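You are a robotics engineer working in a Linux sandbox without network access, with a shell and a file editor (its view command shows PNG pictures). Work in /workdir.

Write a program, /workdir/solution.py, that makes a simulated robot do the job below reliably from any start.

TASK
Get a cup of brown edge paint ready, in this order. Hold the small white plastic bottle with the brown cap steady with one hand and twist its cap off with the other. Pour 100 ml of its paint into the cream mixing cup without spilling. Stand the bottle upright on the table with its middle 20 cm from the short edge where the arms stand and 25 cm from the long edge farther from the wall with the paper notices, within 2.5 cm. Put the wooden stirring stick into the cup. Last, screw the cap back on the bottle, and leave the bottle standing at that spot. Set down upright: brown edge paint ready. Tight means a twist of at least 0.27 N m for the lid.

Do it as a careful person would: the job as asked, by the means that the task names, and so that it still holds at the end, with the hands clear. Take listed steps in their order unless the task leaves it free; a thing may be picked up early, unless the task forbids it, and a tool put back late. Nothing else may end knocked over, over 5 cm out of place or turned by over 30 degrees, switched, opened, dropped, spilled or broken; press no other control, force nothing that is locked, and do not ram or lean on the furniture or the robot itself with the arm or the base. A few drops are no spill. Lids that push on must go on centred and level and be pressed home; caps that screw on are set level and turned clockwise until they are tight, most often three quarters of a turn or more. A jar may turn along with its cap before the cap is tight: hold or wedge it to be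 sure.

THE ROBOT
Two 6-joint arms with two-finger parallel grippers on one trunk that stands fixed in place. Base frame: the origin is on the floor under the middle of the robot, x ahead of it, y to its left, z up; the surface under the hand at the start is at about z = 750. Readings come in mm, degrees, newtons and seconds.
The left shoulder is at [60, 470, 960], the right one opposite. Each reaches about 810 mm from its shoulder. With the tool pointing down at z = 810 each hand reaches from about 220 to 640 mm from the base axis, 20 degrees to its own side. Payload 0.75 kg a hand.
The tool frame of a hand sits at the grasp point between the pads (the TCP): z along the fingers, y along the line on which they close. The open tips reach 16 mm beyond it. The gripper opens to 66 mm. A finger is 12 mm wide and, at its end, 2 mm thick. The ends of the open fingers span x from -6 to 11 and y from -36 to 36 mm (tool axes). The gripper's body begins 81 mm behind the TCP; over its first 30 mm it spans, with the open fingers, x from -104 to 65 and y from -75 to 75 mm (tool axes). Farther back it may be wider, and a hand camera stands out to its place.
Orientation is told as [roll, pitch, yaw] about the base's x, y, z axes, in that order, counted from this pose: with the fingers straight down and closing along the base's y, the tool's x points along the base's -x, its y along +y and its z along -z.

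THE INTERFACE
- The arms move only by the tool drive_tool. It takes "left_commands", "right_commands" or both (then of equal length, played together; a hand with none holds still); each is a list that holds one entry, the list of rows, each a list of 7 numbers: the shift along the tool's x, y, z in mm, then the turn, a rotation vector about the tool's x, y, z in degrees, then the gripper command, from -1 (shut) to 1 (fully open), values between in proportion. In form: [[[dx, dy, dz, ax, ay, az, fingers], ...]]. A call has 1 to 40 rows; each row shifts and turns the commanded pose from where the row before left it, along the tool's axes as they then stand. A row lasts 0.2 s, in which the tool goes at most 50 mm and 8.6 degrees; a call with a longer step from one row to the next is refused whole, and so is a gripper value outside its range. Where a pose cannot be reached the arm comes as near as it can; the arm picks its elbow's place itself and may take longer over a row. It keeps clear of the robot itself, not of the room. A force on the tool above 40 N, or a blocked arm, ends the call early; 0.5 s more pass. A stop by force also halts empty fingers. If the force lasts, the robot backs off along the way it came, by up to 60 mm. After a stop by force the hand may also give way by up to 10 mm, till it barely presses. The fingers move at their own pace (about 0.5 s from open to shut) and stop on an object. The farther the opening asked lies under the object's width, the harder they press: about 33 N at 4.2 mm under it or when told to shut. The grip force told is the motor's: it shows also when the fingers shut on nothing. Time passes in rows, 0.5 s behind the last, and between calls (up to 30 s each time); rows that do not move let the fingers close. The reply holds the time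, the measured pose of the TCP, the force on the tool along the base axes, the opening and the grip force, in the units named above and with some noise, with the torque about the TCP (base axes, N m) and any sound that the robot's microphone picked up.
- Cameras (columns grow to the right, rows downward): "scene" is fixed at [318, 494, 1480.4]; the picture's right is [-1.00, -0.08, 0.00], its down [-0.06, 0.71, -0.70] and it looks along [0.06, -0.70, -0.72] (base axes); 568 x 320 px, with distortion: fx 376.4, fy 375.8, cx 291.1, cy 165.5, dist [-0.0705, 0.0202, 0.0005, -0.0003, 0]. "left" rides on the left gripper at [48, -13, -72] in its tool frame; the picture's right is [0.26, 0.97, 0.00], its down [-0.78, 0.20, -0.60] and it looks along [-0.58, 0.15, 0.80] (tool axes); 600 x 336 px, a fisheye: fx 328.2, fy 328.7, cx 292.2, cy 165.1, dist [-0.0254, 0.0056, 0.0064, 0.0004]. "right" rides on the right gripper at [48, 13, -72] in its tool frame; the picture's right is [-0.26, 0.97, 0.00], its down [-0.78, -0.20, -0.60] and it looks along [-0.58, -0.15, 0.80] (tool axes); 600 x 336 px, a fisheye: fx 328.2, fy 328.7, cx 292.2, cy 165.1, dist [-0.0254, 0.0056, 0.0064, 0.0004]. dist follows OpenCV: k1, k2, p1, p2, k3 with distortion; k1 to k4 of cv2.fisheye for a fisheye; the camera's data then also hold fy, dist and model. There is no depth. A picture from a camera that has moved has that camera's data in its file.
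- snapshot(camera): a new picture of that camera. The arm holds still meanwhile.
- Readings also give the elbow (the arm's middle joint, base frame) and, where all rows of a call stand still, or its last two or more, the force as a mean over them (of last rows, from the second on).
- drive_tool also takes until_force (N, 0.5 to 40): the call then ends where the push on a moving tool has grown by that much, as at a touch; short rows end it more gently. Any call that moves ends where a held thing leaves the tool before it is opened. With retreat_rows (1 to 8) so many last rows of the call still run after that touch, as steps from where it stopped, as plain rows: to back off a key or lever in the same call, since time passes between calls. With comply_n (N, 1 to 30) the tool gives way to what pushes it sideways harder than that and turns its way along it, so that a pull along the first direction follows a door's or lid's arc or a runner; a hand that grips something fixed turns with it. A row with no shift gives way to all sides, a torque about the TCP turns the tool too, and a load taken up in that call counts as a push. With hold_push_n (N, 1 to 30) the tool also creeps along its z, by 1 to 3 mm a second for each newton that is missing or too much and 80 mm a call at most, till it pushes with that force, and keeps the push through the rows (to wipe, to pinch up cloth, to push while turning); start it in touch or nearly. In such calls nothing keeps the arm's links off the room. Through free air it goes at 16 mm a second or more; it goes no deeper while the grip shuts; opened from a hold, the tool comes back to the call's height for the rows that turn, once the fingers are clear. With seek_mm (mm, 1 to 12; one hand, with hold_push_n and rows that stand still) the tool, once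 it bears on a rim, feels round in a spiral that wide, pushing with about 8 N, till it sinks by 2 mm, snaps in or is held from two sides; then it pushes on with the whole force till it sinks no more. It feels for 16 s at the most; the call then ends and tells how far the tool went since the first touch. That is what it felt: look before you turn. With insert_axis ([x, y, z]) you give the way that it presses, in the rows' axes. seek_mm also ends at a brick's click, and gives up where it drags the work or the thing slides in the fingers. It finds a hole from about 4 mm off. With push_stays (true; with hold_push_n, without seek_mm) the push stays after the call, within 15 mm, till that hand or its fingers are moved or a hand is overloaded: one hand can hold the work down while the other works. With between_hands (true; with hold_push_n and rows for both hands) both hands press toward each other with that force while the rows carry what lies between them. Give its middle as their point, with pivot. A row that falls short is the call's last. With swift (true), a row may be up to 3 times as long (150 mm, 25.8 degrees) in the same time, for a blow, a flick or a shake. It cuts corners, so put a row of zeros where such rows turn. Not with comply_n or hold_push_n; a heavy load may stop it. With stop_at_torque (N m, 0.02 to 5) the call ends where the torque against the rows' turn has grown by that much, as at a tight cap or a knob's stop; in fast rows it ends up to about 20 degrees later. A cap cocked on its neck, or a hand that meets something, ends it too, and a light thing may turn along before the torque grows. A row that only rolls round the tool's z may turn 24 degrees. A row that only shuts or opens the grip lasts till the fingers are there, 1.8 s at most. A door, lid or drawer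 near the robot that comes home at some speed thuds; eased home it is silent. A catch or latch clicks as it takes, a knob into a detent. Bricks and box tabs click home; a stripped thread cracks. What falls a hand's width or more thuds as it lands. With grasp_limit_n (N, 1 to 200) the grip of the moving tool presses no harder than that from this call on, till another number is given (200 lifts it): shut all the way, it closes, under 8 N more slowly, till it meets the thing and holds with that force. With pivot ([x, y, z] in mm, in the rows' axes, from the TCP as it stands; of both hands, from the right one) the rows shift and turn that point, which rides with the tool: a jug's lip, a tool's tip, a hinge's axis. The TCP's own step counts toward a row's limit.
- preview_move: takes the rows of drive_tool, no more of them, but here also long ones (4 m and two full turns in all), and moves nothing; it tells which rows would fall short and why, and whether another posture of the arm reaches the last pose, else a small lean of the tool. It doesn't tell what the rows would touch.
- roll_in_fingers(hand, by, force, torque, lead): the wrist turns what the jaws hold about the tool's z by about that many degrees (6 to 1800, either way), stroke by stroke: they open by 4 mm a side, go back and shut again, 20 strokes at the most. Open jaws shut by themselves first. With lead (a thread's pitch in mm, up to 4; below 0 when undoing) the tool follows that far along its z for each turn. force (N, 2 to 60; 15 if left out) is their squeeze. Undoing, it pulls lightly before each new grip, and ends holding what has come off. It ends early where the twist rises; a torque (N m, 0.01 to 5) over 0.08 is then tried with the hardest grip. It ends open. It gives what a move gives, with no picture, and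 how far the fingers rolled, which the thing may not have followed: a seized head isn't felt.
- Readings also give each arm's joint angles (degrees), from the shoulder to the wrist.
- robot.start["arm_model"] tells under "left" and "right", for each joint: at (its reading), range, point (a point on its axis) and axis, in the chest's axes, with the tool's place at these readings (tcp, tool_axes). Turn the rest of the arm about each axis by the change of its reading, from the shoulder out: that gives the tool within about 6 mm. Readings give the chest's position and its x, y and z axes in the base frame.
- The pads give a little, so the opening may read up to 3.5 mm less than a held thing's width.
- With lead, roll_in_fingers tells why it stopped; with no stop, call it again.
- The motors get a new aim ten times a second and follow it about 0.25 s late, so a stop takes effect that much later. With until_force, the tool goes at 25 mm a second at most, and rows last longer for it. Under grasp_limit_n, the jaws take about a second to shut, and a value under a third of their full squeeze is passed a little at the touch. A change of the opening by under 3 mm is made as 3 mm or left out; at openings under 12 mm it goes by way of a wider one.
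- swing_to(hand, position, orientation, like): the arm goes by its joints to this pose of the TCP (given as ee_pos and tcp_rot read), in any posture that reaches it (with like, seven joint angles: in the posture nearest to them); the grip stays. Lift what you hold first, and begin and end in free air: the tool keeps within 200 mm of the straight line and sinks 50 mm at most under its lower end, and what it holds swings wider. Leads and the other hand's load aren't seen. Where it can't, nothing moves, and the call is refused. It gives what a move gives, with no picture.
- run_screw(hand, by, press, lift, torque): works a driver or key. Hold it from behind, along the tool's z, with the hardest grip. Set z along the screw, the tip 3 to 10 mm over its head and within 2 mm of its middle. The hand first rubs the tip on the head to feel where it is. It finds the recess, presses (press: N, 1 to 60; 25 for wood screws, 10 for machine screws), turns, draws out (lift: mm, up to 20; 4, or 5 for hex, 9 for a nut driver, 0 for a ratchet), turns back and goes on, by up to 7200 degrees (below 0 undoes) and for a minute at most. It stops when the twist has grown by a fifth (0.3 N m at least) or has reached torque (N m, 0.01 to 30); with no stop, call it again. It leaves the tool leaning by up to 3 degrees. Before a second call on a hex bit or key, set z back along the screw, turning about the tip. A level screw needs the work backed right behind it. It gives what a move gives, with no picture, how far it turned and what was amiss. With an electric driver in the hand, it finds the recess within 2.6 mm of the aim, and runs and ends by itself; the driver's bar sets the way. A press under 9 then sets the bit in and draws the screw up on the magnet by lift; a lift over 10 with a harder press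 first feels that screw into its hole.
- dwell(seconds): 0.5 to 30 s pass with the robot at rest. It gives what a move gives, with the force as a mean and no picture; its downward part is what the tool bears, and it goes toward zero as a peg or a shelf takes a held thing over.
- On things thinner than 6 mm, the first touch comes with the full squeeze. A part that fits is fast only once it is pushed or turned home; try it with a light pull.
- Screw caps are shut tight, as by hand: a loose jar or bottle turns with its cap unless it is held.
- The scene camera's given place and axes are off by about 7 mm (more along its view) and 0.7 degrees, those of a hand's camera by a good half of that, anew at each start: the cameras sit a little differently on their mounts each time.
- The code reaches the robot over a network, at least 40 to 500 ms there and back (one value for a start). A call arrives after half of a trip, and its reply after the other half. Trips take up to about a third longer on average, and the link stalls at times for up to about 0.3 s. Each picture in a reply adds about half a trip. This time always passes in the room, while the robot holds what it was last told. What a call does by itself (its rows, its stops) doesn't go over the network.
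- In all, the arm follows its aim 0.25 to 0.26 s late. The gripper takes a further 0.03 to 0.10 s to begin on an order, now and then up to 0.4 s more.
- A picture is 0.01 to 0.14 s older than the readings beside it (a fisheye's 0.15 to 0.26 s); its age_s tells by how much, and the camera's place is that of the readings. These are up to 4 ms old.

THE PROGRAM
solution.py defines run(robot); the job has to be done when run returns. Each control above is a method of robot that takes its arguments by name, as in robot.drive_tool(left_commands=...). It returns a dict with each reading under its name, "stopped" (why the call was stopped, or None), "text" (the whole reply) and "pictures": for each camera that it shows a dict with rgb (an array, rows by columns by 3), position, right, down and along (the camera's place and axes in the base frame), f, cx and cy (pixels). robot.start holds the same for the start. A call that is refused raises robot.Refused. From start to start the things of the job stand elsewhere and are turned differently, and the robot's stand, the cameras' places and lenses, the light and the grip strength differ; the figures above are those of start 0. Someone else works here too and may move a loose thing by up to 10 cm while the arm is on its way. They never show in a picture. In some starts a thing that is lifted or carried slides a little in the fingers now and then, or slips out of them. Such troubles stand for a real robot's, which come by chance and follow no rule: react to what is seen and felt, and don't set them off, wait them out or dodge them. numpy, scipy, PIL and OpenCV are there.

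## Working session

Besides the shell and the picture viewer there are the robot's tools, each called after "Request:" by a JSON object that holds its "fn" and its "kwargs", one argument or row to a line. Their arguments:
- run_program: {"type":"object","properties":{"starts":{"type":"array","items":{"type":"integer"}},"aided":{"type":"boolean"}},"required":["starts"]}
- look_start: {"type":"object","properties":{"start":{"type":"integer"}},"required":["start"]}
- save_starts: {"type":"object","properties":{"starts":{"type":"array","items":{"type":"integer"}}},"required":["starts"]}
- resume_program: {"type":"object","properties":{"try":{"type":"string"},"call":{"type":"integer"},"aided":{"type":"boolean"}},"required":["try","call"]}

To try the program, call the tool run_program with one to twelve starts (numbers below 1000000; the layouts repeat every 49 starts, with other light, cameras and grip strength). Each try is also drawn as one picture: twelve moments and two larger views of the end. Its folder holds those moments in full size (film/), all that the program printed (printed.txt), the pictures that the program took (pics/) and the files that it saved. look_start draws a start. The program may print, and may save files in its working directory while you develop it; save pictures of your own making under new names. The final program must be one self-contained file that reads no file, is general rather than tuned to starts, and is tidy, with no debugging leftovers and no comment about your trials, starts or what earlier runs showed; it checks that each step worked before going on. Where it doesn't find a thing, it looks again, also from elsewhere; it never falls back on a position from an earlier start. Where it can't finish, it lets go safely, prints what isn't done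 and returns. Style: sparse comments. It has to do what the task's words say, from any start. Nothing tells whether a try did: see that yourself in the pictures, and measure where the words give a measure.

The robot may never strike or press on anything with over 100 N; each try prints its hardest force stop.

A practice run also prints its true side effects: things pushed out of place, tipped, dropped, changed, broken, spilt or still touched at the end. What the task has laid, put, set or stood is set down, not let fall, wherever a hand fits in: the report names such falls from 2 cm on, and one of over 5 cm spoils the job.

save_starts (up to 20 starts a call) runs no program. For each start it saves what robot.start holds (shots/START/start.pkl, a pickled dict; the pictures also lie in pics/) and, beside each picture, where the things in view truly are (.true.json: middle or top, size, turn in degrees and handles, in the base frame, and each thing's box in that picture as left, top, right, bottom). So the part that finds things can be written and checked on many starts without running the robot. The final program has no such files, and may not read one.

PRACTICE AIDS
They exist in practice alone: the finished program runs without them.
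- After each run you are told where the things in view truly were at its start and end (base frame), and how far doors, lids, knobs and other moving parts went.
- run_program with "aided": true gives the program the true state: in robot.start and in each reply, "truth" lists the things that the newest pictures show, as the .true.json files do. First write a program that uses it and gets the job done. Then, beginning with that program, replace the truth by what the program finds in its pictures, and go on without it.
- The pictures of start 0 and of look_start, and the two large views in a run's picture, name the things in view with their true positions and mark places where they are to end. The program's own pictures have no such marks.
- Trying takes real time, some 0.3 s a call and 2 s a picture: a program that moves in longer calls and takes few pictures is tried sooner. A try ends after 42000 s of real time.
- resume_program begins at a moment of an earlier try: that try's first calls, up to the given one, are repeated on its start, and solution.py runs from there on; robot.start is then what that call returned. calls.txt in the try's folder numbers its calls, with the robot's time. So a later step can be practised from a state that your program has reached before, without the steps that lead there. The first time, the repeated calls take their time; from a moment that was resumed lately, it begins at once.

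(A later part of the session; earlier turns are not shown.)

Request:
{"fn": "run_program", "kwargs": {
  "starts": [44108,44109,44112,44113,44120,44121,44122,44123,44124,44133,44138,44144]
}}

```text
start 44108: the program ran to its end; ended at 432 s after 288 calls; force stops 0; side effects: none; picture: runs/064_start44108/film.png
truly, at the start (base frame, mm): brown paint bottle middle [420.0, -61.0, 824.0], turned 18.0 degrees; mixing cup middle [504.0, 149.0, 795.0], turned -12.0 degrees; steel table top [880.0, -170.0, 750.0], turned -90.0 degrees; stirring stick middle [349.0, 73.0, 752.0], turned 142.0 degrees; lid middle [420.0, -61.0, 893.0], turned 18.0 degrees; leather tab middle [296.0, -236.0, 751.0], turned -66.0 degrees; leather tab middle [389.0, -222.0, 751.0], turned -40.0 degrees; leather tab middle [320.0, -247.0, 751.0], turned -68.0 degrees; leather tab middle [397.0, -236.0, 753.0], turned -79.0 degrees; leather tab middle [274.0, -243.0, 751.0], turned -88.0 degrees; leather tab middle [420.0, -225.0, 752.0], turned 75.0 degrees; leather tab middle [449.0, -174.0, 751.0], turned -45.0 degrees; leather tab middle [432.0, -220.0, 754.0], turned 33.0 degrees; leather tab middle [415.0, -248.0, 751.0], turned -96.0 degrees; leather tab middle [469.0, -208.0, 758.0], turned 1.0 degrees; leather tab middle [428.0, -267.0, 761.0], turned 74.0 degrees
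truly, at the end (base frame, mm): brown paint bottle middle [451.0, -38.0, 824.0], turned 17.0 degrees; mixing cup middle [504.0, 149.0, 795.0], turned -12.0 degrees; stirring stick middle [517.0, 160.0, 819.0], turned 43.0 degrees; pink paint box flap middle [314.0, -402.0, 807.0], turned to -0.0 degrees (shut 0.0, open 115.0); pink box roller middle [308.0, -474.0, 794.0], turned to 0.0 degrees (shut 0.0, open 360.0); edge paint box middle [310.0, -444.0, 788.0], turned -95.0 degrees; round bamboo stand middle [324.0, -448.0, 759.0], turned -90.0 degrees; leather tab middle [290.0, -318.0, 751.0], turned -58.0 degrees; leather tab middle [375.0, -368.0, 755.0], turned -63.0 degrees; leather tab middle [369.0, -346.0, 754.0], turned -45.0 degrees; leather tab middle [394.0, -386.0, 755.0], turned -35.0 degrees; leather tab middle [371.0, -325.0, 760.0], turned -30.0 degrees; leather tab middle [389.0, -373.0, 752.0], turned 10.0 degrees; leather tab middle [384.0, -356.0, 752.0], turned 20.0 degrees; leather tab middle [410.0, -394.0, 761.0], turned 11.0 degrees; leather tab middle [373.0, -332.0, 753.0], turned -13.0 degrees
truly, parts that move: pink paint box flap turns from 0 (shut) to 115 (open) degrees: -0 at the start, -0 to -0 on the way, -0 at the end; pink box roller turns from 0 (shut) to 360 (open) degrees: 0 at the start, 0 to 0 on the way, 0 at the end
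Brown edge paint ready: 101 ml in the cup, the cap turned to 0.48 N m, the bottle 5 mm from its spot.

start 44109: the program ran to its end; ended at 617 s after 391 calls; force stops 0; side effects: none; picture: runs/064_start44109/film.png
truly, at the start (base frame, mm): brown paint bottle middle [367.0, -65.0, 824.0], turned -109.0 degrees; mixing cup middle [591.0, -82.0, 795.0], turned 139.0 degrees; steel table top [880.0, -220.0, 750.0], turned -90.0 degrees; stirring stick middle [353.0, 70.0, 752.0], turned 154.0 degrees; lid middle [367.0, -65.0, 893.0], turned -109.0 degrees; leather tab middle [428.0, -317.0, 761.0], turned 74.0 degrees; leather tab middle [435.0, -340.0, 763.0], turned 6.0 degrees; leather tab middle [412.0, -342.0, 761.0], turned -64.0 degrees; leather tab middle [432.0, -270.0, 754.0], turned 33.0 degrees; leather tab middle [438.0, -325.0, 759.0], turned -56.0 degrees; leather tab middle [459.0, -277.0, 757.0], turned 5.0 degrees; leather tab middle [458.0, -299.0, 758.0], turned -36.0 degrees; leather tab middle [397.0, -286.0, 753.0], turned -79.0 degrees; leather tab middle [420.0, -275.0, 752.0], turned 75.0 degrees; leather tab middle [469.0, -258.0, 758.0], turned 1.0 degrees; leather tab middle [466.0, -268.0, 756.0], turned -33.0 degrees
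truly, at the end (base frame, mm): brown paint bottle middle [454.0, -96.0, 824.0], turned -112.0 degrees; mixing cup middle [574.0, -51.0, 795.0], turned 140.0 degrees; stirring stick middle [589.0, -60.0, 820.0], turned -16.0 degrees; pink paint box flap middle [314.0, -452.0, 807.0], turned to -0.0 degrees (shut 0.0, open 115.0); edge paint box middle [310.0, -494.0, 788.0], turned -95.0 degrees; pink box roller middle [308.0, -524.0, 794.0], turned to 0.0 degrees (shut 0.0, open 360.0); leather tab middle [290.0, -368.0, 751.0], turned -58.0 degrees; round bamboo stand middle [324.0, -499.0, 759.0], turned -90.0 degrees; leather tab middle [371.0, -375.0, 760.0], turned -30.0 degrees; leather tab middle [369.0, -396.0, 754.0], turned -45.0 degrees; leather tab middle [375.0, -418.0, 755.0], turned -63.0 degrees; leather tab middle [274.0, -293.0, 751.0], turned -88.0 degrees; leather tab middle [373.0, -382.0, 753.0], turned -13.0 degrees; leather tab middle [382.0, -376.0, 758.0], turned 3.0 degrees; leather tab middle [379.0, -378.0, 755.0], turned -7.0 degrees; leather tab middle [384.0, -406.0, 752.0], turned 20.0 degrees
truly, parts that move: pink paint box flap turns from 0 (shut) to 115 (open) degrees: -0 at the start, -0 to -0 on the way, -0 at the end; pink box roller turns from 0 (shut) to 360 (open) degrees: 0 at the start, 0 to 0 on the way, 0 at the end
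Brown edge paint ready: 100 ml in the cup, the cap turned to 0.47 N m, the bottle 1 mm from its spot.

start 44112: the program ran to its end; ended at 574 s after 373 calls; force stops 0; side effects: none; picture: runs/064_start44112/film.png
truly, at the start (base frame, mm): brown paint bottle middle [419.0, -143.0, 824.0], turned 48.0 degrees; mixing cup middle [398.0, 4.0, 795.0], turned 11.0 degrees; steel table top [830.0, -220.0, 750.0], turned -90.0 degrees; stirring stick middle [249.0, -85.0, 752.0], turned -73.0 degrees; lid middle [419.0, -143.0, 893.0], turned 48.0 degrees; leather tab middle [378.0, -317.0, 761.0], turned 74.0 degrees; leather tab middle [409.0, -277.0, 757.0], turned 5.0 degrees; leather tab middle [382.0, -270.0, 754.0], turned 33.0 degrees; leather tab middle [408.0, -299.0, 758.0], turned -36.0 degrees; leather tab middle [385.0, -340.0, 763.0], turned 6.0 degrees; leather tab middle [419.0, -258.0, 758.0], turned 1.0 degrees; leather tab middle [370.0, -275.0, 752.0], turned 75.0 degrees; leather tab middle [388.0, -325.0, 759.0], turned -56.0 degrees; leather tab middle [347.0, -286.0, 753.0], turned -79.0 degrees; leather tab middle [416.0, -268.0, 756.0], turned -33.0 degrees; leather tab middle [362.0, -342.0, 761.0], turned -64.0 degrees
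truly, at the end (base frame, mm): brown paint bottle middle [406.0, -90.0, 824.0], turned 62.0 degrees; mixing cup middle [425.0, 20.0, 795.0], turned 5.0 degrees; steel table top [830.0, -220.0, 750.0], turned -90.0 degrees; stirring stick middle [438.0, 32.0, 819.0], turned -134.0 degrees; pink paint box flap middle [264.0, -452.0, 807.0], turned to -0.0 degrees (shut 0.0, open 115.0); edge paint box middle [260.0, -494.0, 788.0], turned -95.0 degrees; pink box roller middle [258.0, -524.0, 794.0], turned to 0.0 degrees (shut 0.0, open 360.0); round bamboo stand middle [274.0, -499.0, 759.0], turned -90.0 degrees; leather tab middle [240.0, -368.0, 751.0], turned -58.0 degrees; leather tab middle [325.0, -418.0, 755.0], turned -63.0 degrees; leather tab middle [321.0, -375.0, 760.0], turned -30.0 degrees; leather tab middle [319.0, -396.0, 754.0], turned -45.0 degrees; leather tab middle [343.0, -399.0, 759.0], turned -43.0 degrees; leather tab middle [332.0, -376.0, 758.0], turned 3.0 degrees; leather tab middle [323.0, -382.0, 753.0], turned -13.0 degrees; leather tab middle [344.0, -436.0, 755.0], turned -35.0 degrees
truly, parts that move: pink paint box flap turns from 0 (shut) to 115 (open) degrees: -0 at the start, -0 to -0 on the way, -0 at the end; pink box roller turns from 0 (shut) to 360 (open) degrees: 0 at the start, 0 to 0 on the way, 0 at the end
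Brown edge paint ready: 103 ml in the cup, the cap turned to 0.49 N m, the bottle 4 mm from its spot.

start 44113: the program ran to its end; ended at 509 s after 364 calls; force stops 0; side effects: none; picture: runs/064_start44113/film.png
truly, at the start (base frame, mm): brown paint bottle middle [368.0, -91.0, 824.0], turned -3.0 degrees; mixing cup middle [514.0, 28.0, 795.0], turned -66.0 degrees; steel table top [830.0, -270.0, 750.0], turned -90.0 degrees; stirring stick middle [250.0, -113.0, 752.0], turned -88.0 degrees; lid middle [368.0, -91.0, 893.0], turned -3.0 degrees; leather tab middle [399.0, -274.0, 751.0], turned -45.0 degrees; leather tab middle [339.0, -322.0, 751.0], turned -40.0 degrees; leather tab middle [382.0, -320.0, 754.0], turned 33.0 degrees; leather tab middle [347.0, -336.0, 753.0], turned -79.0 degrees; leather tab middle [370.0, -325.0, 752.0], turned 75.0 degrees; leather tab middle [246.0, -336.0, 751.0], turned -66.0 degrees; leather tab middle [419.0, -308.0, 758.0], turned 1.0 degrees; leather tab middle [270.0, -347.0, 751.0], turned -68.0 degrees; leather tab middle [416.0, -318.0, 756.0], turned -33.0 degrees; leather tab middle [409.0, -327.0, 757.0], turned 5.0 degrees; leather tab middle [426.0, -303.0, 753.0], turned 3.0 degrees
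truly, at the end (base frame, mm): brown paint bottle middle [412.0, -140.0, 824.0], turned -2.0 degrees; mixing cup middle [514.0, 28.0, 795.0], turned -66.0 degrees; steel table top [830.0, -270.0, 750.0], turned -90.0 degrees; stirring stick middle [531.0, 29.0, 819.0], turned -179.0 degrees; pink paint box flap middle [264.0, -502.0, 807.0], turned to -0.0 degrees (shut 0.0, open 115.0); edge paint box middle [260.0, -544.0, 788.0], turned -95.0 degrees; pink box roller middle [258.0, -574.0, 794.0], turned to 0.0 degrees (shut 0.0, open 360.0); leather tab middle [240.0, -418.0, 751.0], turned -58.0 degrees; leather tab middle [321.0, -425.0, 760.0], turned -30.0 degrees; leather tab middle [319.0, -446.0, 754.0], turned -45.0 degrees; leather tab middle [332.0, -426.0, 758.0], turned 3.0 degrees; leather tab middle [325.0, -468.0, 755.0], turned -63.0 degrees; leather tab middle [323.0, -432.0, 753.0], turned -13.0 degrees; round bamboo stand middle [274.0, -548.0, 759.0], turned -90.0 degrees; leather tab middle [343.0, -449.0, 759.0], turned -43.0 degrees; leather tab middle [326.0, -402.0, 754.0], turned 37.0 degrees
truly, parts that move: pink paint box flap turns from 0 (shut) to 115 (open) degrees: -0 at the start, -0 to -0 on the way, -0 at the end; pink box roller turns from 0 (shut) to 360 (open) degrees: 0 at the start, 0 to 0 on the way, 0 at the end
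Brown edge paint ready: 104 ml in the cup, the cap turned to 0.43 N m, the bottle 7 mm from its spot.

start 44120: the program ran to its end; ended at 459 s after 360 calls; force stops 0; side effects: brown bottle tipped; spilled 96 ml or g; brown bottle/cap is still touched; something was spilt; picture: runs/064_start44120/film.png
truly, at the start (base frame, mm): brown paint bottle middle [565.0, -102.0, 824.0], turned -149.0 degrees; mixing cup middle [570.0, 101.0, 795.0], turned 57.0 degrees; steel table top [880.0, -170.0, 750.0], turned -90.0 degrees; stirring stick middle [299.0, -2.0, 752.0], turned 38.0 degrees; lid middle [565.0, -102.0, 893.0], turned -149.0 degrees; pink box roller middle [308.0, -474.0, 794.0], turned to 0.0 degrees (shut 0.0, open 360.0); edge paint box middle [310.0, -444.0, 788.0], turned -95.0 degrees; round bamboo stand middle [324.0, -448.0, 759.0], turned -90.0 degrees; pink paint box flap middle [314.0, -402.0, 807.0], turned to -0.0 degrees (shut 0.0, open 115.0); leather tab middle [449.0, -174.0, 751.0], turned -45.0 degrees
truly, at the end (base frame, mm): brown paint bottle middle [547.0, -2.0, 778.0], turned 83.0 degrees; mixing cup middle [570.0, 101.0, 795.0], turned 57.0 degrees; steel table top [880.0, -170.0, 750.0], turned -90.0 degrees; stirring stick middle [299.0, -2.0, 752.0], turned 38.0 degrees; lid middle [224.0, -519.0, 992.0], turned -128.0 degrees; pink box roller middle [308.0, -474.0, 794.0], turned to 0.0 degrees (shut 0.0, open 360.0); edge paint box middle [310.0, -444.0, 788.0], turned -95.0 degrees; pink paint box flap middle [314.0, -402.0, 807.0], turned to -0.0 degrees (shut 0.0, open 115.0); round bamboo stand middle [324.0, -448.0, 759.0], turned -90.0 degrees; leather tab middle [375.0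, -368.0, 755.0], turned -63.0 degrees; leather tab middle [290.0, -318.0, 751.0], turned -58.0 degrees; leather tab middle [394.0, -386.0, 755.0], turned -35.0 degrees; leather tab middle [410.0, -394.0, 761.0], turned 11.0 degrees; leather tab middle [389.0, -373.0, 752.0], turned 10.0 degrees; leather tab middle [369.0, -346.0, 754.0], turned -45.0 degrees; leather tab middle [405.0, -387.0, 751.0], turned -1.0 degrees
truly, parts that move: pink box roller turns from 0 (shut) to 360 (open) degrees: 0 at the start, 0 to 0 on the way, 0 at the end; pink paint box flap turns from 0 (shut) to 115 (open) degrees: -0 at the start, -0 to -0 on the way, -0 at the end
stand_bottle: the bottle does not come to rest on the table
stand_bottle: the bottle does not come to rest on the table
stand_bottle: the bottle does not come to rest on the table
stand_bottle: the bottle does not come to rest on the table
give_up: the bottle does not come to rest on the table
give_up: the bottle does not come to rest on the table
give_up: the bottle does not come to rest on the table
give_up: the right hand finds no clear way to a free place
Not done: the cup holds about 43 ml instead of 100
Not done: stand the bottle at its spot
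Not done: put the stick into the cup
Not done: screw the cap back on
Not done: leave the bottle at its spot

start 44121: the program ran to its end; ended at 608 s after 332 calls; force stops 0; side effects: none; picture: runs/064_start44121/film.png
truly, at the start (base frame, mm): brown paint bottle middle [305.0, -244.0, 824.0], turned -84.0 degrees; mixing cup middle [568.0, -48.0, 795.0], turned -126.0 degrees; steel table top [830.0, -270.0, 750.0], turned -90.0 degrees; stirring stick middle [369.0, -68.0, 752.0], turned -165.0 degrees; lid middle [305.0, -244.0, 893.0], turned -84.0 degrees; leather tab middle [378.0, -367.0, 761.0], turned 74.0 degrees; leather tab middle [385.0, -390.0, 763.0], turned 6.0 degrees; leather tab middle [362.0, -392.0, 761.0], turned -64.0 degrees; leather tab middle [388.0, -375.0, 759.0], turned -56.0 degrees; leather tab middle [408.0, -349.0, 758.0], turned -36.0 degrees; leather tab middle [379.0, -384.0, 758.0], turned 43.0 degrees; leather tab middle [409.0, -327.0, 757.0], turned 5.0 degrees; leather tab middle [414.0, -345.0, 757.0], turned 11.0 degrees; leather tab middle [419.0, -308.0, 758.0], turned 1.0 degrees; leather tab middle [382.0, -320.0, 754.0], turned 33.0 degrees; leather tab middle [422.0, -370.0, 758.0], turned 38.0 degrees
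truly, at the end (base frame, mm): brown paint bottle middle [406.0, -144.0, 824.0], turned -62.0 degrees; mixing cup middle [568.0, -48.0, 795.0], turned -126.0 degrees; steel table top [830.0, -270.0, 750.0], turned -90.0 degrees; stirring stick middle [585.0, -51.0, 819.0], turned -11.0 degrees; pink paint box flap middle [264.0, -502.0, 807.0], turned to -0.0 degrees (shut 0.0, open 115.0); edge paint box middle [260.0, -544.0, 788.0], turned -95.0 degrees; pink box roller middle [258.0, -574.0, 794.0], turned to 0.0 degrees (shut 0.0, open 360.0); leather tab middle [240.0, -418.0, 751.0], turned -58.0 degrees; leather tab middle [321.0, -425.0, 760.0], turned -30.0 degrees; leather tab middle [319.0, -446.0, 754.0], turned -45.0 degrees; leather tab middle [332.0, -426.0, 758.0], turned 3.0 degrees; leather tab middle [325.0, -468.0, 755.0], turned -63.0 degrees; leather tab middle [323.0, -432.0, 753.0], turned -13.0 degrees; round bamboo stand middle [274.0, -548.0, 759.0], turned -90.0 degrees; leather tab middle [224.0, -343.0, 751.0], turned -88.0 degrees; leather tab middle [343.0, -449.0, 759.0], turned -43.0 degrees
truly, parts that move: pink paint box flap turns from 0 (shut) to 115 (open) degrees: -0 at the start, -0 to -0 on the way, -0 at the end; pink box roller turns from 0 (shut) to 360 (open) degrees: 0 at the start, 0 to 0 on the way, 0 at the end
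Brown edge paint ready: 104 ml in the cup, the cap turned to 0.43 N m, the bottle 6 mm from its spot.

start 44122: the program ran to its end; ended at 367 s after 267 calls; force stops 0; side effects: none; picture: runs/064_start44122/film.png
truly, at the start (base frame, mm): brown paint bottle middle [407.0, -119.0, 824.0], turned -34.0 degrees; mixing cup middle [558.0, -101.0, 795.0], turned 178.0 degrees; steel table top [880.0, -220.0, 750.0], turned -90.0 degrees; stirring stick middle [338.0, 65.0, 752.0], turned 11.0 degrees; lid middle [407.0, -119.0, 893.0], turned -34.0 degrees; leather tab middle [296.0, -286.0, 751.0], turned -66.0 degrees; leather tab middle [274.0, -293.0, 751.0], turned -88.0 degrees; leather tab middle [320.0, -297.0, 751.0], turned -68.0 degrees; leather tab middle [389.0, -273.0, 751.0], turned -40.0 degrees; leather tab middle [397.0, -286.0, 753.0], turned -79.0 degrees; leather tab middle [420.0, -275.0, 752.0], turned 75.0 degrees; leather tab middle [432.0, -270.0, 754.0], turned 33.0 degrees; leather tab middle [449.0, -224.0, 751.0], turned -45.0 degrees; leather tab middle [415.0, -298.0, 751.0], turned -96.0 degrees; leather tab middle [428.0, -317.0, 761.0], turned 74.0 degrees; leather tab middle [469.0, -258.0, 758.0], turned 1.0 degrees
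truly, at the end (base frame, mm): brown paint bottle middle [461.0, -88.0, 824.0], turned -14.0 degrees; mixing cup middle [558.0, -101.0, 795.0], turned 178.0 degrees; steel table top [880.0, -220.0, 750.0], turned -90.0 degrees; stirring stick middle [573.0, -108.0, 819.0], turned -22.0 degrees; pink paint box flap middle [314.0, -452.0, 807.0], turned to -0.0 degrees (shut 0.0, open 115.0); pink box roller middle [308.0, -524.0, 794.0], turned to 0.0 degrees (shut 0.0, open 360.0); edge paint box middle [310.0, -494.0, 788.0], turned -95.0 degrees; round bamboo stand middle [324.0, -499.0, 759.0], turned -90.0 degrees; leather tab middle [290.0, -368.0, 751.0], turned -58.0 degrees; leather tab middle [375.0, -418.0, 755.0], turned -63.0 degrees; leather tab middle [369.0, -396.0, 754.0], turned -45.0 degrees; leather tab middle [371.0, -375.0, 760.0], turned -30.0 degrees; leather tab middle [373.0, -382.0, 753.0], turned -13.0 degrees; leather tab middle [382.0, -376.0, 758.0], turned 3.0 degrees; leather tab middle [274.0, -293.0, 751.0], turned -88.0 degrees; leather tab middle [379.0, -378.0, 755.0], turned -7.0 degrees
truly, parts that move: pink paint box flap turns from 0 (shut) to 115 (open) degrees: -0 at the start, -0 to -0 on the way, -0 at the end; pink box roller turns from 0 (shut) to 360 (open) degrees: 0 at the start, 0 to 0 on the way, 0 at the end
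Brown edge paint ready: 102 ml in the cup, the cap turned to 0.49 N m, the bottle 8 mm from its spot.

start 44123: the program ran to its end; ended at 397 s after 279 calls; force stops 0; side effects: none; picture: runs/064_start44123/film.png
truly, at the start (base frame, mm): brown paint bottle middle [483.0, -147.0, 824.0], turned 25.0 degrees; mixing cup middle [438.0, 86.0, 795.0], turned 178.0 degrees; steel table top [880.0, -220.0, 750.0], turned -90.0 degrees; stirring stick middle [311.0, -13.0, 752.0], turned -118.0 degrees; lid middle [483.0, -147.0, 893.0], turned 25.0 degrees; leather tab middle [296.0, -286.0, 751.0], turned -66.0 degrees; leather tab middle [389.0, -272.0, 751.0], turned -40.0 degrees; leather tab middle [320.0, -297.0, 751.0], turned -68.0 degrees; leather tab middle [274.0, -293.0, 751.0], turned -88.0 degrees; leather tab middle [397.0, -286.0, 753.0], turned -79.0 degrees; leather tab middle [449.0, -224.0, 751.0], turned -45.0 degrees; leather tab middle [420.0, -275.0, 752.0], turned 75.0 degrees; leather tab middle [432.0, -270.0, 754.0], turned 33.0 degrees; leather tab middle [415.0, -298.0, 751.0], turned -96.0 degrees; leather tab middle [469.0, -258.0, 758.0], turned 1.0 degrees; leather tab middle [428.0, -317.0, 761.0], turned 74.0 degrees
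truly, at the end (base frame, mm): brown paint bottle middle [460.0, -89.0, 824.0], turned 38.0 degrees; mixing cup middle [438.0, 86.0, 795.0], turned 178.0 degrees; steel table top [880.0, -220.0, 750.0], turned -90.0 degrees; stirring stick middle [452.0, 96.0, 819.0], turned -144.0 degrees; pink paint box flap middle [314.0, -452.0, 807.0], turned to -0.0 degrees (shut 0.0, open 115.0); pink box roller middle [308.0, -524.0, 794.0], turned to 0.0 degrees (shut 0.0, open 360.0); edge paint box middle [310.0, -494.0, 788.0], turned -95.0 degrees; round bamboo stand middle [324.0, -498.0, 759.0], turned -90.0 degrees; leather tab middle [290.0, -368.0, 751.0], turned -58.0 degrees; leather tab middle [375.0, -418.0, 755.0], turned -63.0 degrees; leather tab middle [369.0, -396.0, 754.0], turned -45.0 degrees; leather tab middle [371.0, -375.0, 760.0], turned -30.0 degrees; leather tab middle [373.0, -382.0, 753.0], turned -13.0 degrees; leather tab middle [382.0, -376.0, 758.0], turned 3.0 degrees; leather tab middle [274.0, -293.0, 751.0], turned -88.0 degrees; leather tab middle [379.0, -378.0, 755.0], turned -7.0 degrees
truly, parts that move: pink paint box flap turns from 0 (shut) to 115 (open) degrees: -0 at the start, -0 to -0 on the way, -0 at the end; pink box roller turns from 0 (shut) to 360 (open) degrees: 0 at the start, 0 to 0 on the way, 0 at the end
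Brown edge paint ready: 102 ml in the cup, the cap turned to 0.44 N m, the bottle 7 mm from its spot.

start 44124: the program ran to its end; ended at 469 s after 356 calls; force stops 0; side effects: none; picture: runs/064_start44124/film.png
truly, at the start (base frame, mm): brown paint bottle middle [433.0, -209.0, 824.0], turned -102.0 degrees; mixing cup middle [518.0, 61.0, 795.0], turned 125.0 degrees; steel table top [880.0, -270.0, 750.0], turned -90.0 degrees; stirring stick middle [347.0, -83.0, 752.0], turned 45.0 degrees; lid middle [433.0, -209.0, 893.0], turned -102.0 degrees; leather tab middle [388.0, -323.0, 751.0], turned -40.0 degrees; leather tab middle [397.0, -336.0, 753.0], turned -79.0 degrees; leather tab middle [432.0, -320.0, 754.0], turned 33.0 degrees; leather tab middle [420.0, -325.0, 752.0], turned 75.0 degrees; leather tab middle [428.0, -367.0, 761.0], turned 74.0 degrees; leather tab middle [449.0, -274.0, 751.0], turned -45.0 degrees; leather tab middle [469.0, -308.0, 758.0], turned 1.0 degrees; leather tab middle [459.0, -327.0, 757.0], turned 5.0 degrees; leather tab middle [415.0, -348.0, 751.0], turned -96.0 degrees; leather tab middle [466.0, -318.0, 756.0], turned -33.0 degrees; leather tab middle [320.0, -347.0, 751.0], turned -68.0 degrees
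truly, at the end (base frame, mm): brown paint bottle middle [456.0, -138.0, 824.0], turned -92.0 degrees; mixing cup middle [518.0, 61.0, 795.0], turned 125.0 degrees; stirring stick middle [534.0, 65.0, 819.0], turned 13.0 degrees; pink paint box flap middle [314.0, -502.0, 807.0], turned to -0.0 degrees (shut 0.0, open 115.0); edge paint box middle [310.0, -544.0, 788.0], turned -95.0 degrees; pink box roller middle [308.0, -574.0, 794.0], turned to 0.0 degrees (shut 0.0, open 360.0); leather tab middle [290.0, -418.0, 751.0], turned -58.0 degrees; leather tab middle [274.0, -343.0, 751.0], turned -88.0 degrees; round bamboo stand middle [324.0, -549.0, 759.0], turned -90.0 degrees; leather tab middle [371.0, -425.0, 760.0], turned -30.0 degrees; leather tab middle [296.0, -336.0, 751.0], turned -66.0 degrees; leather tab middle [369.0, -446.0, 754.0], turned -45.0 degrees; leather tab middle [320.0, -347.0, 751.0], turned -68.0 degrees; leather tab middle [375.0, -468.0, 755.0], turned -63.0 degrees; leather tab middle [382.0, -426.0, 758.0], turned 3.0 degrees; leather tab middle [373.0, -432.0, 753.0], turned -13.0 degrees
truly, parts that move: pink paint box flap turns from 0 (shut) to 115 (open) degrees: -0 at the start, -0 to -0 on the way, -0 at the end; pink box roller turns from 0 (shut) to 360 (open) degrees: 0 at the start, 0 to 0 on the way, 0 at the end
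Brown edge paint ready: 104 ml in the cup, the cap turned to 0.49 N m, the bottle 3 mm from its spot.

start 44133: the program ran to its end; ended at 465 s after 309 calls; force stops 0; side effects: none; picture: runs/064_start44133/film.png
truly, at the start (base frame, mm): brown paint bottle middle [351.0, -265.0, 824.0], turned -45.0 degrees; mixing cup middle [449.0, -18.0, 795.0], turned 76.0 degrees; steel table top [880.0, -270.0, 750.0], turned -90.0 degrees; stirring stick middle [350.0, -152.0, 752.0], turned 120.0 degrees; lid middle [351.0, -265.0, 893.0], turned -45.0 degrees; leather tab middle [296.0, -336.0, 751.0], turned -66.0 degrees; pink paint box flap middle [314.0, -502.0, 807.0], turned to -0.0 degrees (shut 0.0, open 115.0); leather tab middle [320.0, -347.0, 751.0], turned -68.0 degrees; leather tab middle [274.0, -343.0, 751.0], turned -88.0 degrees; leather tab middle [388.0, -323.0, 751.0], turned -40.0 degrees; leather tab middle [397.0, -336.0, 753.0], turned -79.0 degrees; leather tab middle [428.0, -367.0, 761.0], turned 74.0 degrees; leather tab middle [420.0, -325.0, 752.0], turned 75.0 degrees; leather tab middle [391.0, -395.0, 758.0], turned 54.0 degrees; leather tab middle [412.0, -392.0, 761.0], turned -64.0 degrees; leather tab middle [432.0, -320.0, 754.0], turned 33.0 degrees
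truly, at the end (base frame, mm): brown paint bottle middle [455.0, -140.0, 824.0], turned 9.0 degrees; mixing cup middle [475.0, 2.0, 795.0], turned 65.0 degrees; steel table top [880.0, -270.0, 750.0], turned -90.0 degrees; stirring stick middle [492.0, 9.0, 820.0], turned 32.0 degrees; pink paint box flap middle [314.0, -502.0, 807.0], turned to -0.0 degrees (shut 0.0, open 115.0); edge paint box middle [310.0, -544.0, 788.0], turned -95.0 degrees; leather tab middle [290.0, -418.0, 751.0], turned -58.0 degrees; pink box roller middle [308.0, -574.0, 794.0], turned to 0.0 degrees (shut 0.0, open 360.0); leather tab middle [274.0, -343.0, 751.0], turned -88.0 degrees; leather tab middle [296.0, -336.0, 751.0], turned -66.0 degrees; leather tab middle [320.0, -347.0, 751.0], turned -68.0 degrees; leather tab middle [371.0, -425.0, 760.0], turned -30.0 degrees; round bamboo stand middle [324.0, -549.0, 759.0], turned -90.0 degrees; leather tab middle [369.0, -446.0, 754.0], turned -45.0 degrees; leather tab middle [382.0, -426.0, 758.0], turned 3.0 degrees; leather tab middle [373.0, -432.0, 753.0], turned -13.0 degrees
truly, parts that move: pink paint box flap turns from 0 (shut) to 115 (open) degrees: -0 at the start, -0 to -0 on the way, -0 at the end; pink box roller turns from 0 (shut) to 360 (open) degrees: 0 at the start, 0 to 0 on the way, 0 at the end
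Brown edge paint ready: 101 ml in the cup, the cap turned to 0.46 N m, the bottle 4 mm from its spot.

start 44138: the program ran to its end; ended at 476 s after 282 calls; force stops 0; side effects: none; picture: runs/064_start44138/film.png
truly, at the start (base frame, mm): brown paint bottle middle [515.0, -70.0, 824.0], turned -135.0 degrees; mixing cup middle [617.0, 123.0, 795.0], turned 155.0 degrees; steel table top [830.0, -170.0, 750.0], turned -90.0 degrees; stirring stick middle [324.0, 109.0, 752.0], turned -73.0 degrees; lid middle [515.0, -70.0, 893.0], turned -135.0 degrees; leather tab middle [399.0, -174.0, 751.0], turned -45.0 degrees; leather tab middle [419.0, -208.0, 758.0], turned 1.0 degrees; leather tab middle [382.0, -220.0, 754.0], turned 33.0 degrees; leather tab middle [339.0, -222.0, 751.0], turned -40.0 degrees; leather tab middle [370.0, -225.0, 752.0], turned 75.0 degrees; leather tab middle [416.0, -218.0, 756.0], turned -33.0 degrees; leather tab middle [426.0, -203.0, 753.0], turned 3.0 degrees; leather tab middle [409.0, -227.0, 757.0], turned 5.0 degrees; leather tab middle [347.0, -236.0, 753.0], turned -79.0 degrees; leather tab middle [445.0, -220.0, 758.0], turned -39.0 degrees; leather tab middle [408.0, -249.0, 758.0], turned -36.0 degrees
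truly, at the end (base frame, mm): brown paint bottle middle [407.0, -41.0, 824.0], turned -157.0 degrees; mixing cup middle [617.0, 123.0, 795.0], turned 155.0 degrees; steel table top [830.0, -170.0, 750.0], turned -90.0 degrees; stirring stick middle [634.0, 122.0, 819.0], turned 179.0 degrees; pink paint box flap middle [264.0, -402.0, 807.0], turned to -0.0 degrees (shut 0.0, open 115.0); pink box roller middle [258.0, -474.0, 794.0], turned to 0.0 degrees (shut 0.0, open 360.0); edge paint box middle [260.0, -444.0, 788.0], turned -95.0 degrees; round bamboo stand middle [274.0, -448.0, 759.0], turned -90.0 degrees; leather tab middle [325.0, -368.0, 755.0], turned -63.0 degrees; leather tab middle [344.0, -386.0, 755.0], turned -35.0 degrees; leather tab middle [240.0, -318.0, 751.0], turned -58.0 degrees; leather tab middle [360.0, -394.0, 761.0], turned 11.0 degrees; leather tab middle [319.0, -346.0, 754.0], turned -45.0 degrees; leather tab middle [339.0, -373.0, 752.0], turned 10.0 degrees; leather tab middle [334.0, -356.0, 752.0], turned 20.0 degrees; leather tab middle [321.0, -325.0, 760.0], turned -30.0 degrees
truly, parts that move: pink paint box flap turns from 0 (shut) to 115 (open) degrees: -0 at the start, -0 to -0 on the way, -0 at the end; pink box roller turns from 0 (shut) to 360 (open) degrees: 0 at the start, 0 to 0 on the way, 0 at the end
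Brown edge paint ready: 102 ml in the cup, the cap turned to 0.44 N m, the bottle 3 mm from its spot.

start 44144: the program ran to its end; ended at 494 s after 283 calls; force stops 0; side effects: none; picture: runs/064_start44144/film.png
truly, at the start (base frame, mm): brown paint bottle middle [298.0, -211.0, 824.0], turned 56.0 degrees; mixing cup middle [555.0, -79.0, 795.0], turned -34.0 degrees; steel table top [830.0, -220.0, 750.0], turned -90.0 degrees; stirring stick middle [249.0, -67.0, 752.0], turned 110.0 degrees; lid middle [298.0, -211.0, 893.0], turned 56.0 degrees; pink paint box flap middle [264.0, -452.0, 807.0], turned to -0.0 degrees (shut 0.0, open 115.0); leather tab middle [385.0, -340.0, 763.0], turned 6.0 degrees; leather tab middle [397.0, -403.0, 760.0], turned -30.0 degrees; leather tab middle [362.0, -342.0, 761.0], turned -64.0 degrees; leather tab middle [417.0, -370.0, 760.0], turned -25.0 degrees; leather tab middle [370.0, -369.0, 759.0], turned 14.0 degrees; leather tab middle [379.0, -419.0, 761.0], turned -36.0 degrees; leather tab middle [385.0, -403.0, 759.0], turned 46.0 degrees; leather tab middle [411.0, -369.0, 758.0], turned 54.0 degrees; leather tab middle [378.0, -317.0, 761.0], turned 74.0 degrees; leather tab middle [380.0, -380.0, 756.0], turned 24.0 degrees
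truly, at the end (base frame, mm): brown paint bottle middle [408.0, -89.0, 824.0], turned 86.0 degrees; mixing cup middle [555.0, -79.0, 795.0], turned -34.0 degrees; stirring stick middle [571.0, -86.0, 820.0], turned -17.0 degrees; pink paint box flap middle [264.0, -452.0, 807.0], turned to -0.0 degrees (shut 0.0, open 115.0); edge paint box middle [260.0, -494.0, 788.0], turned -95.0 degrees; pink box roller middle [258.0, -524.0, 794.0], turned to 0.0 degrees (shut 0.0, open 360.0); round bamboo stand middle [274.0, -499.0, 759.0], turned -90.0 degrees; leather tab middle [240.0, -368.0, 751.0], turned -58.0 degrees; leather tab middle [325.0, -418.0, 755.0], turned -63.0 degrees; leather tab middle [321.0, -375.0, 760.0], turned -30.0 degrees; leather tab middle [319.0, -396.0, 754.0], turned -45.0 degrees; leather tab middle [343.0, -399.0, 759.0], turned -43.0 degrees; leather tab middle [332.0, -376.0, 758.0], turned 3.0 degrees; leather tab middle [323.0, -382.0, 753.0], turned -13.0 degrees; leather tab middle [344.0, -436.0, 755.0], turned -35.0 degrees; leather tab middle [334.0, -406.0, 752.0], turned 20.0 degrees
truly, parts that move: pink paint box flap turns from 0 (shut) to 115 (open) degrees: -0 at the start, -0 to -0 on the way, -0 at the end; pink box roller turns from 0 (shut) to 360 (open) degrees: 0 at the start, 0 to 0 on the way, 0 at the end
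Brown edge paint ready: 99 ml in the cup, the cap turned to 0.49 N m, the bottle 4 mm from its spot.
```

```bash
cd /workdir; ls runs/064_start44120/pics | grep png | tr '\n' ' '; grep -n -v "snapshot\|drive_tool$" runs/064_start44120/calls.txt | head -30
```

```text
000_left.png 000_right.png 000_scene.png 001_scene.png 002_scene.png 008_left.png 011_left.png 013_left.png 016_left.png 018_left.png 021_left.png 023_left.png 026_left.png 030_right.png 033_right.png 035_right.png 038_right.png 041_scene.png 042_scene.png 046_right.png 056_right.png 067_right.png 077_right.png 092_right.png 100_left.png 101_scene.png 108_left.png 115_left.png 123_right.png 131_right.png 142_right.png 151_right.png 160_right.png 161_scene.png 166_right.png 168_left.png 170_left.png 172_right.png 174_left.png 176_right.png 178_left.png 180_right.png 182_right.png 184_right.png 186_right.png 188_right.png 191_right.png 193_right.png 195_right.png 197_right.png 199_right.png 201_right.png 203_right.png 205_right.png 207_right.png 209_right.png 211_right.png 214_right.png 216_right.png 218_right.png 220_right.png 222_right.png 224_right.png 226_right.png 228_right.png 230_right.png 232_right.png 234_right.png 237_right.png 239_right.png 241_right.png 243_right.png 245_right.png 247_right.png 249_right.png 252_right.png 253_right.png 254_right.png 257_left.png 259_scene.png 263_left.png 277_scene.png 279_left.png 296_scene.png 298_left.png 315_scene.png 317_left.png 330_left.png 350_left.png 366_left.png 383_left.png 395_left.png 397_scene.png 3:3 2.4 s swing_to
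5:5 6.1 s swing_to
80:80 139.1 s swing_to
222:222 284.1 s dwell
231:231 300.1 s swing_to
```

View /workdir/runs/064_start44120/film.png

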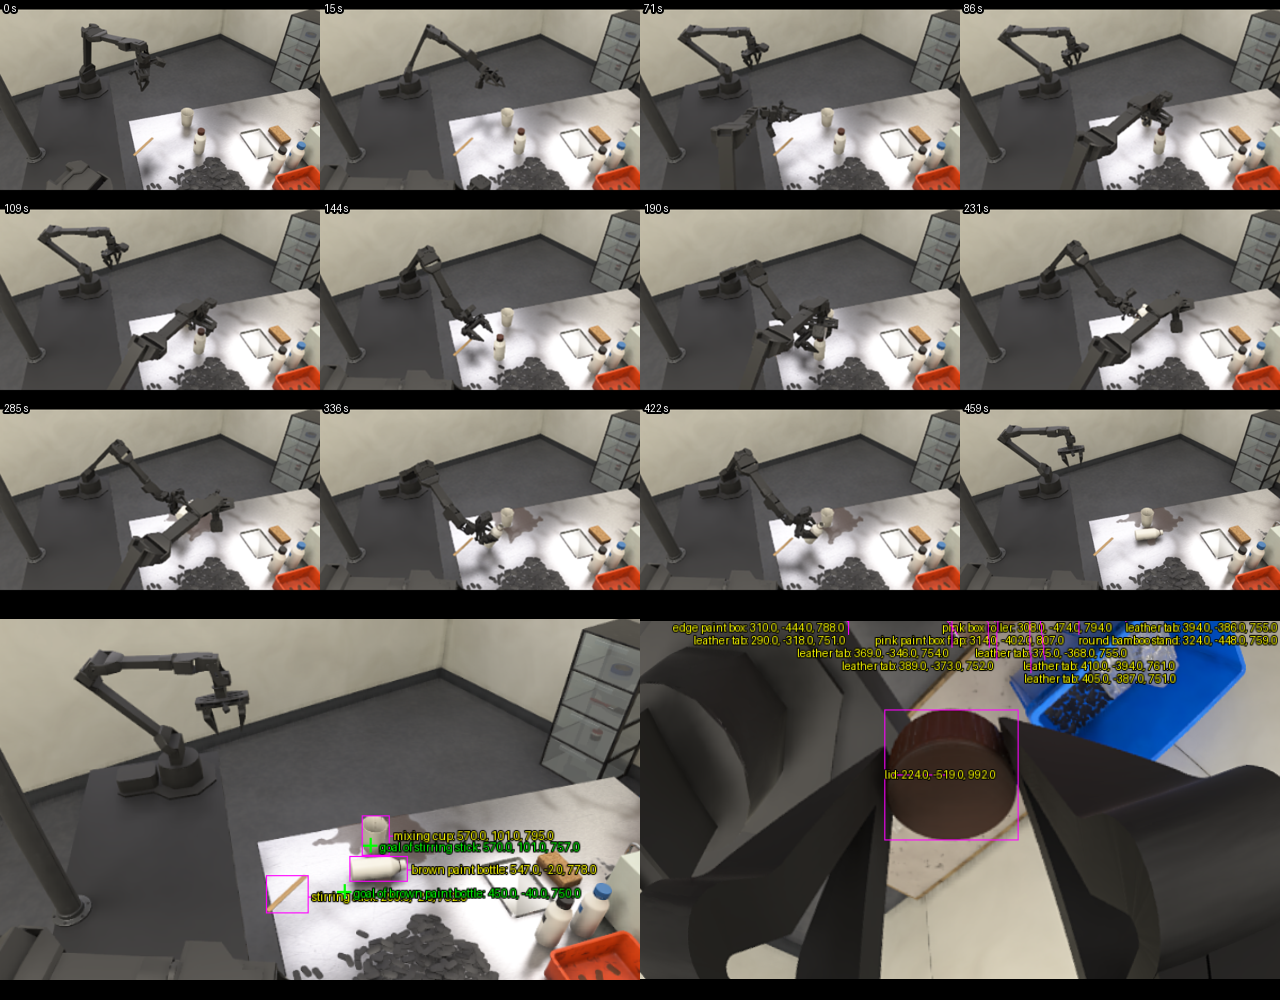

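```bash
cd /workdir; python - <<'EOF'
import glob,cv2,numpy as np
d='runs/064_start44120'; ims=[]
for i in [168,174,178,257,180,191,197,203,209,216,222,228,234,241,249,254]:
    f=glob.glob(f'{d}/pics/{i:03d}_*.png')[-1]; im=cv2.imread(f)
    im=cv2.resize(im,(450,252)) if 'left' in f else cv2.resize(im[:180,:322],(450,252),interpolation=cv2.INTER_CUBIC)
    cv2.putText(im,str(i),(4,16),0,.6,(255,0,0),2); ims.append(im)
cv2.imwrite('view/a.png',np.vstack([np.hstack(ims[i:i+4]) for i in range(0,len(ims),4)]))
EOF
```

```text
(no output)
```

View /workdir/view/a.png

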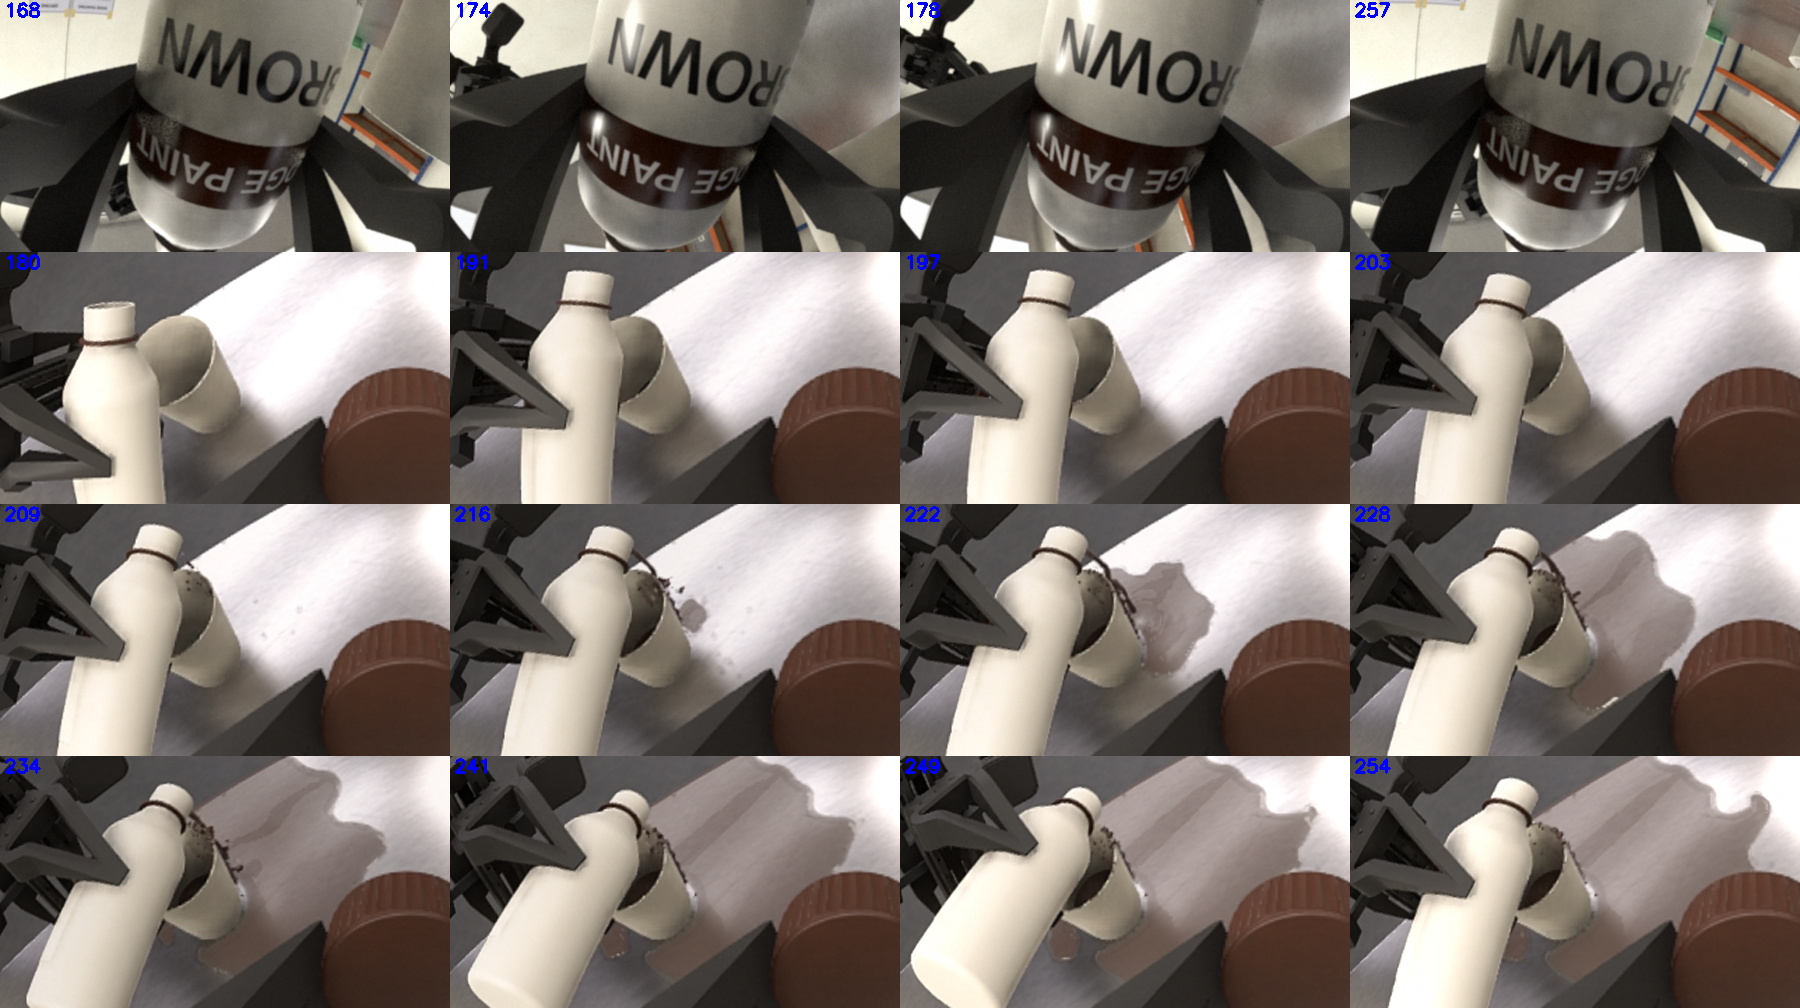

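```bash
cd /workdir; sed -n '/^def held_bottle_outline/,/^def find_held_cap/p' dev/shapes.py | head -70; grep -n "def slid" -A8 dev/shapes.py; grep -n "def find_slide" -A22 dev/shapes.py; grep -l "find_slide" dev/q*.py dev/t*.py dev/x*.py
```

```text
def held_bottle_outline(lathe):
    """The bottle as a hand's camera sees it from close by and from below."""
    wall, cone = lathe.limb(28, -46), lathe.limb(27.6, -43, -0.58)
    return join(lathe.walls(28, -120, 28, -47, 16), lathe.arc(27.6, -43, cone, wall, 6), lathe.arc(27.6, -43, -cone, -wall, 6),
                lathe.walls(27.4, -42, 15.4, -22, 5), lathe.near_arc(16.4, -17, 20, DARK_IN))


def held_cap_outline(lathe):
    """Twenty points of the line between the cap's top and wall, then its silhouette."""
    if lathe.sight[1] < 18:
        return lathe.arc(16.1, 7.8, -np.pi, 3 * np.pi, 40)
    return join(lathe.near_arc(16.2, 7.45, 20, DARK_LINE, 0.8), lathe.far_arc(16.1, 7.8, 30), lathe.walls(16.5, -8, 16.5, 7, 2),
                lathe.near_arc(16.4, -8, 20, DARK_IN, 0.9))


def find_held_cap(view):
180:def slid(x, point, axis):
181-    """A held thing's point and axis after a shift and a turn in the plane of the pads, and a little give across it."""
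182-    turn = ry(x[2]) @ rz(x[4])
183-    return turn @ point + [x[0], x[3], x[1]], turn @ axis
184-
185-
186-def find_slide(view, outline):
187-    """The slide at which a held thing's outline fits best, or None."""
188-    grain, fits = view.grain(2.5), []
186:def find_slide(view, outline):
187-    """The slide at which a held thing's outline fits best, or None."""
188-    grain, fits = view.grain(2.5), []
189-    for turn in (-12, -6, 0, 6, 12):
190-        starts = sorted(itertools.product(range(-8, 25, 3), range(-15, 16, 3), [turn], [0], [0]), key=lambda x: -agreement(view, grain, *outline(x)[:2]))
191-        fits += [fit(view, outline, x, [6, 6, 4, 1, 2], (8, 5, 3, 2)) for x in (*starts[:3], [0, 0, turn / 2, 0, 0])]
192-    best = max(fits, key=lambda found: found.share - 0.005 * norm(found.x) + 0.01 * min(found.x[0], 0))
193-    find_slide.last = best.x, best.share  #D
194-    return best.x if best.share > 0.55 else None
195-
196-
197-def held_bottle_outline(lathe):
198-    """The bottle as a hand's camera sees it from close by and from below."""
199-    wall, cone = lathe.limb(28, -46), lathe.limb(27.6, -43, -0.58)
200-    return join(lathe.walls(28, -120, 28, -47, 16), lathe.arc(27.6, -43, cone, wall, 6), lathe.arc(27.6, -43, -cone, -wall, 6),
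201-                lathe.walls(27.4, -42, 15.4, -22, 5), lathe.near_arc(16.4, -17, 20, DARK_IN))
202-
203-
204-def held_cap_outline(lathe):
205-    """Twenty points of the line between the cap's top and wall, then its silhouette."""
206-    if lathe.sight[1] < 18:
207-        return lathe.arc(16.1, 7.8, -np.pi, 3 * np.pi, 40)
208-    return join(lathe.near_arc(16.2, 7.45, 20, DARK_LINE, 0.8), lathe.far_arc(16.1, 7.8, 30), lathe.walls(16.5, -8, 16.5, 7, 2),
dev/q11.py
```

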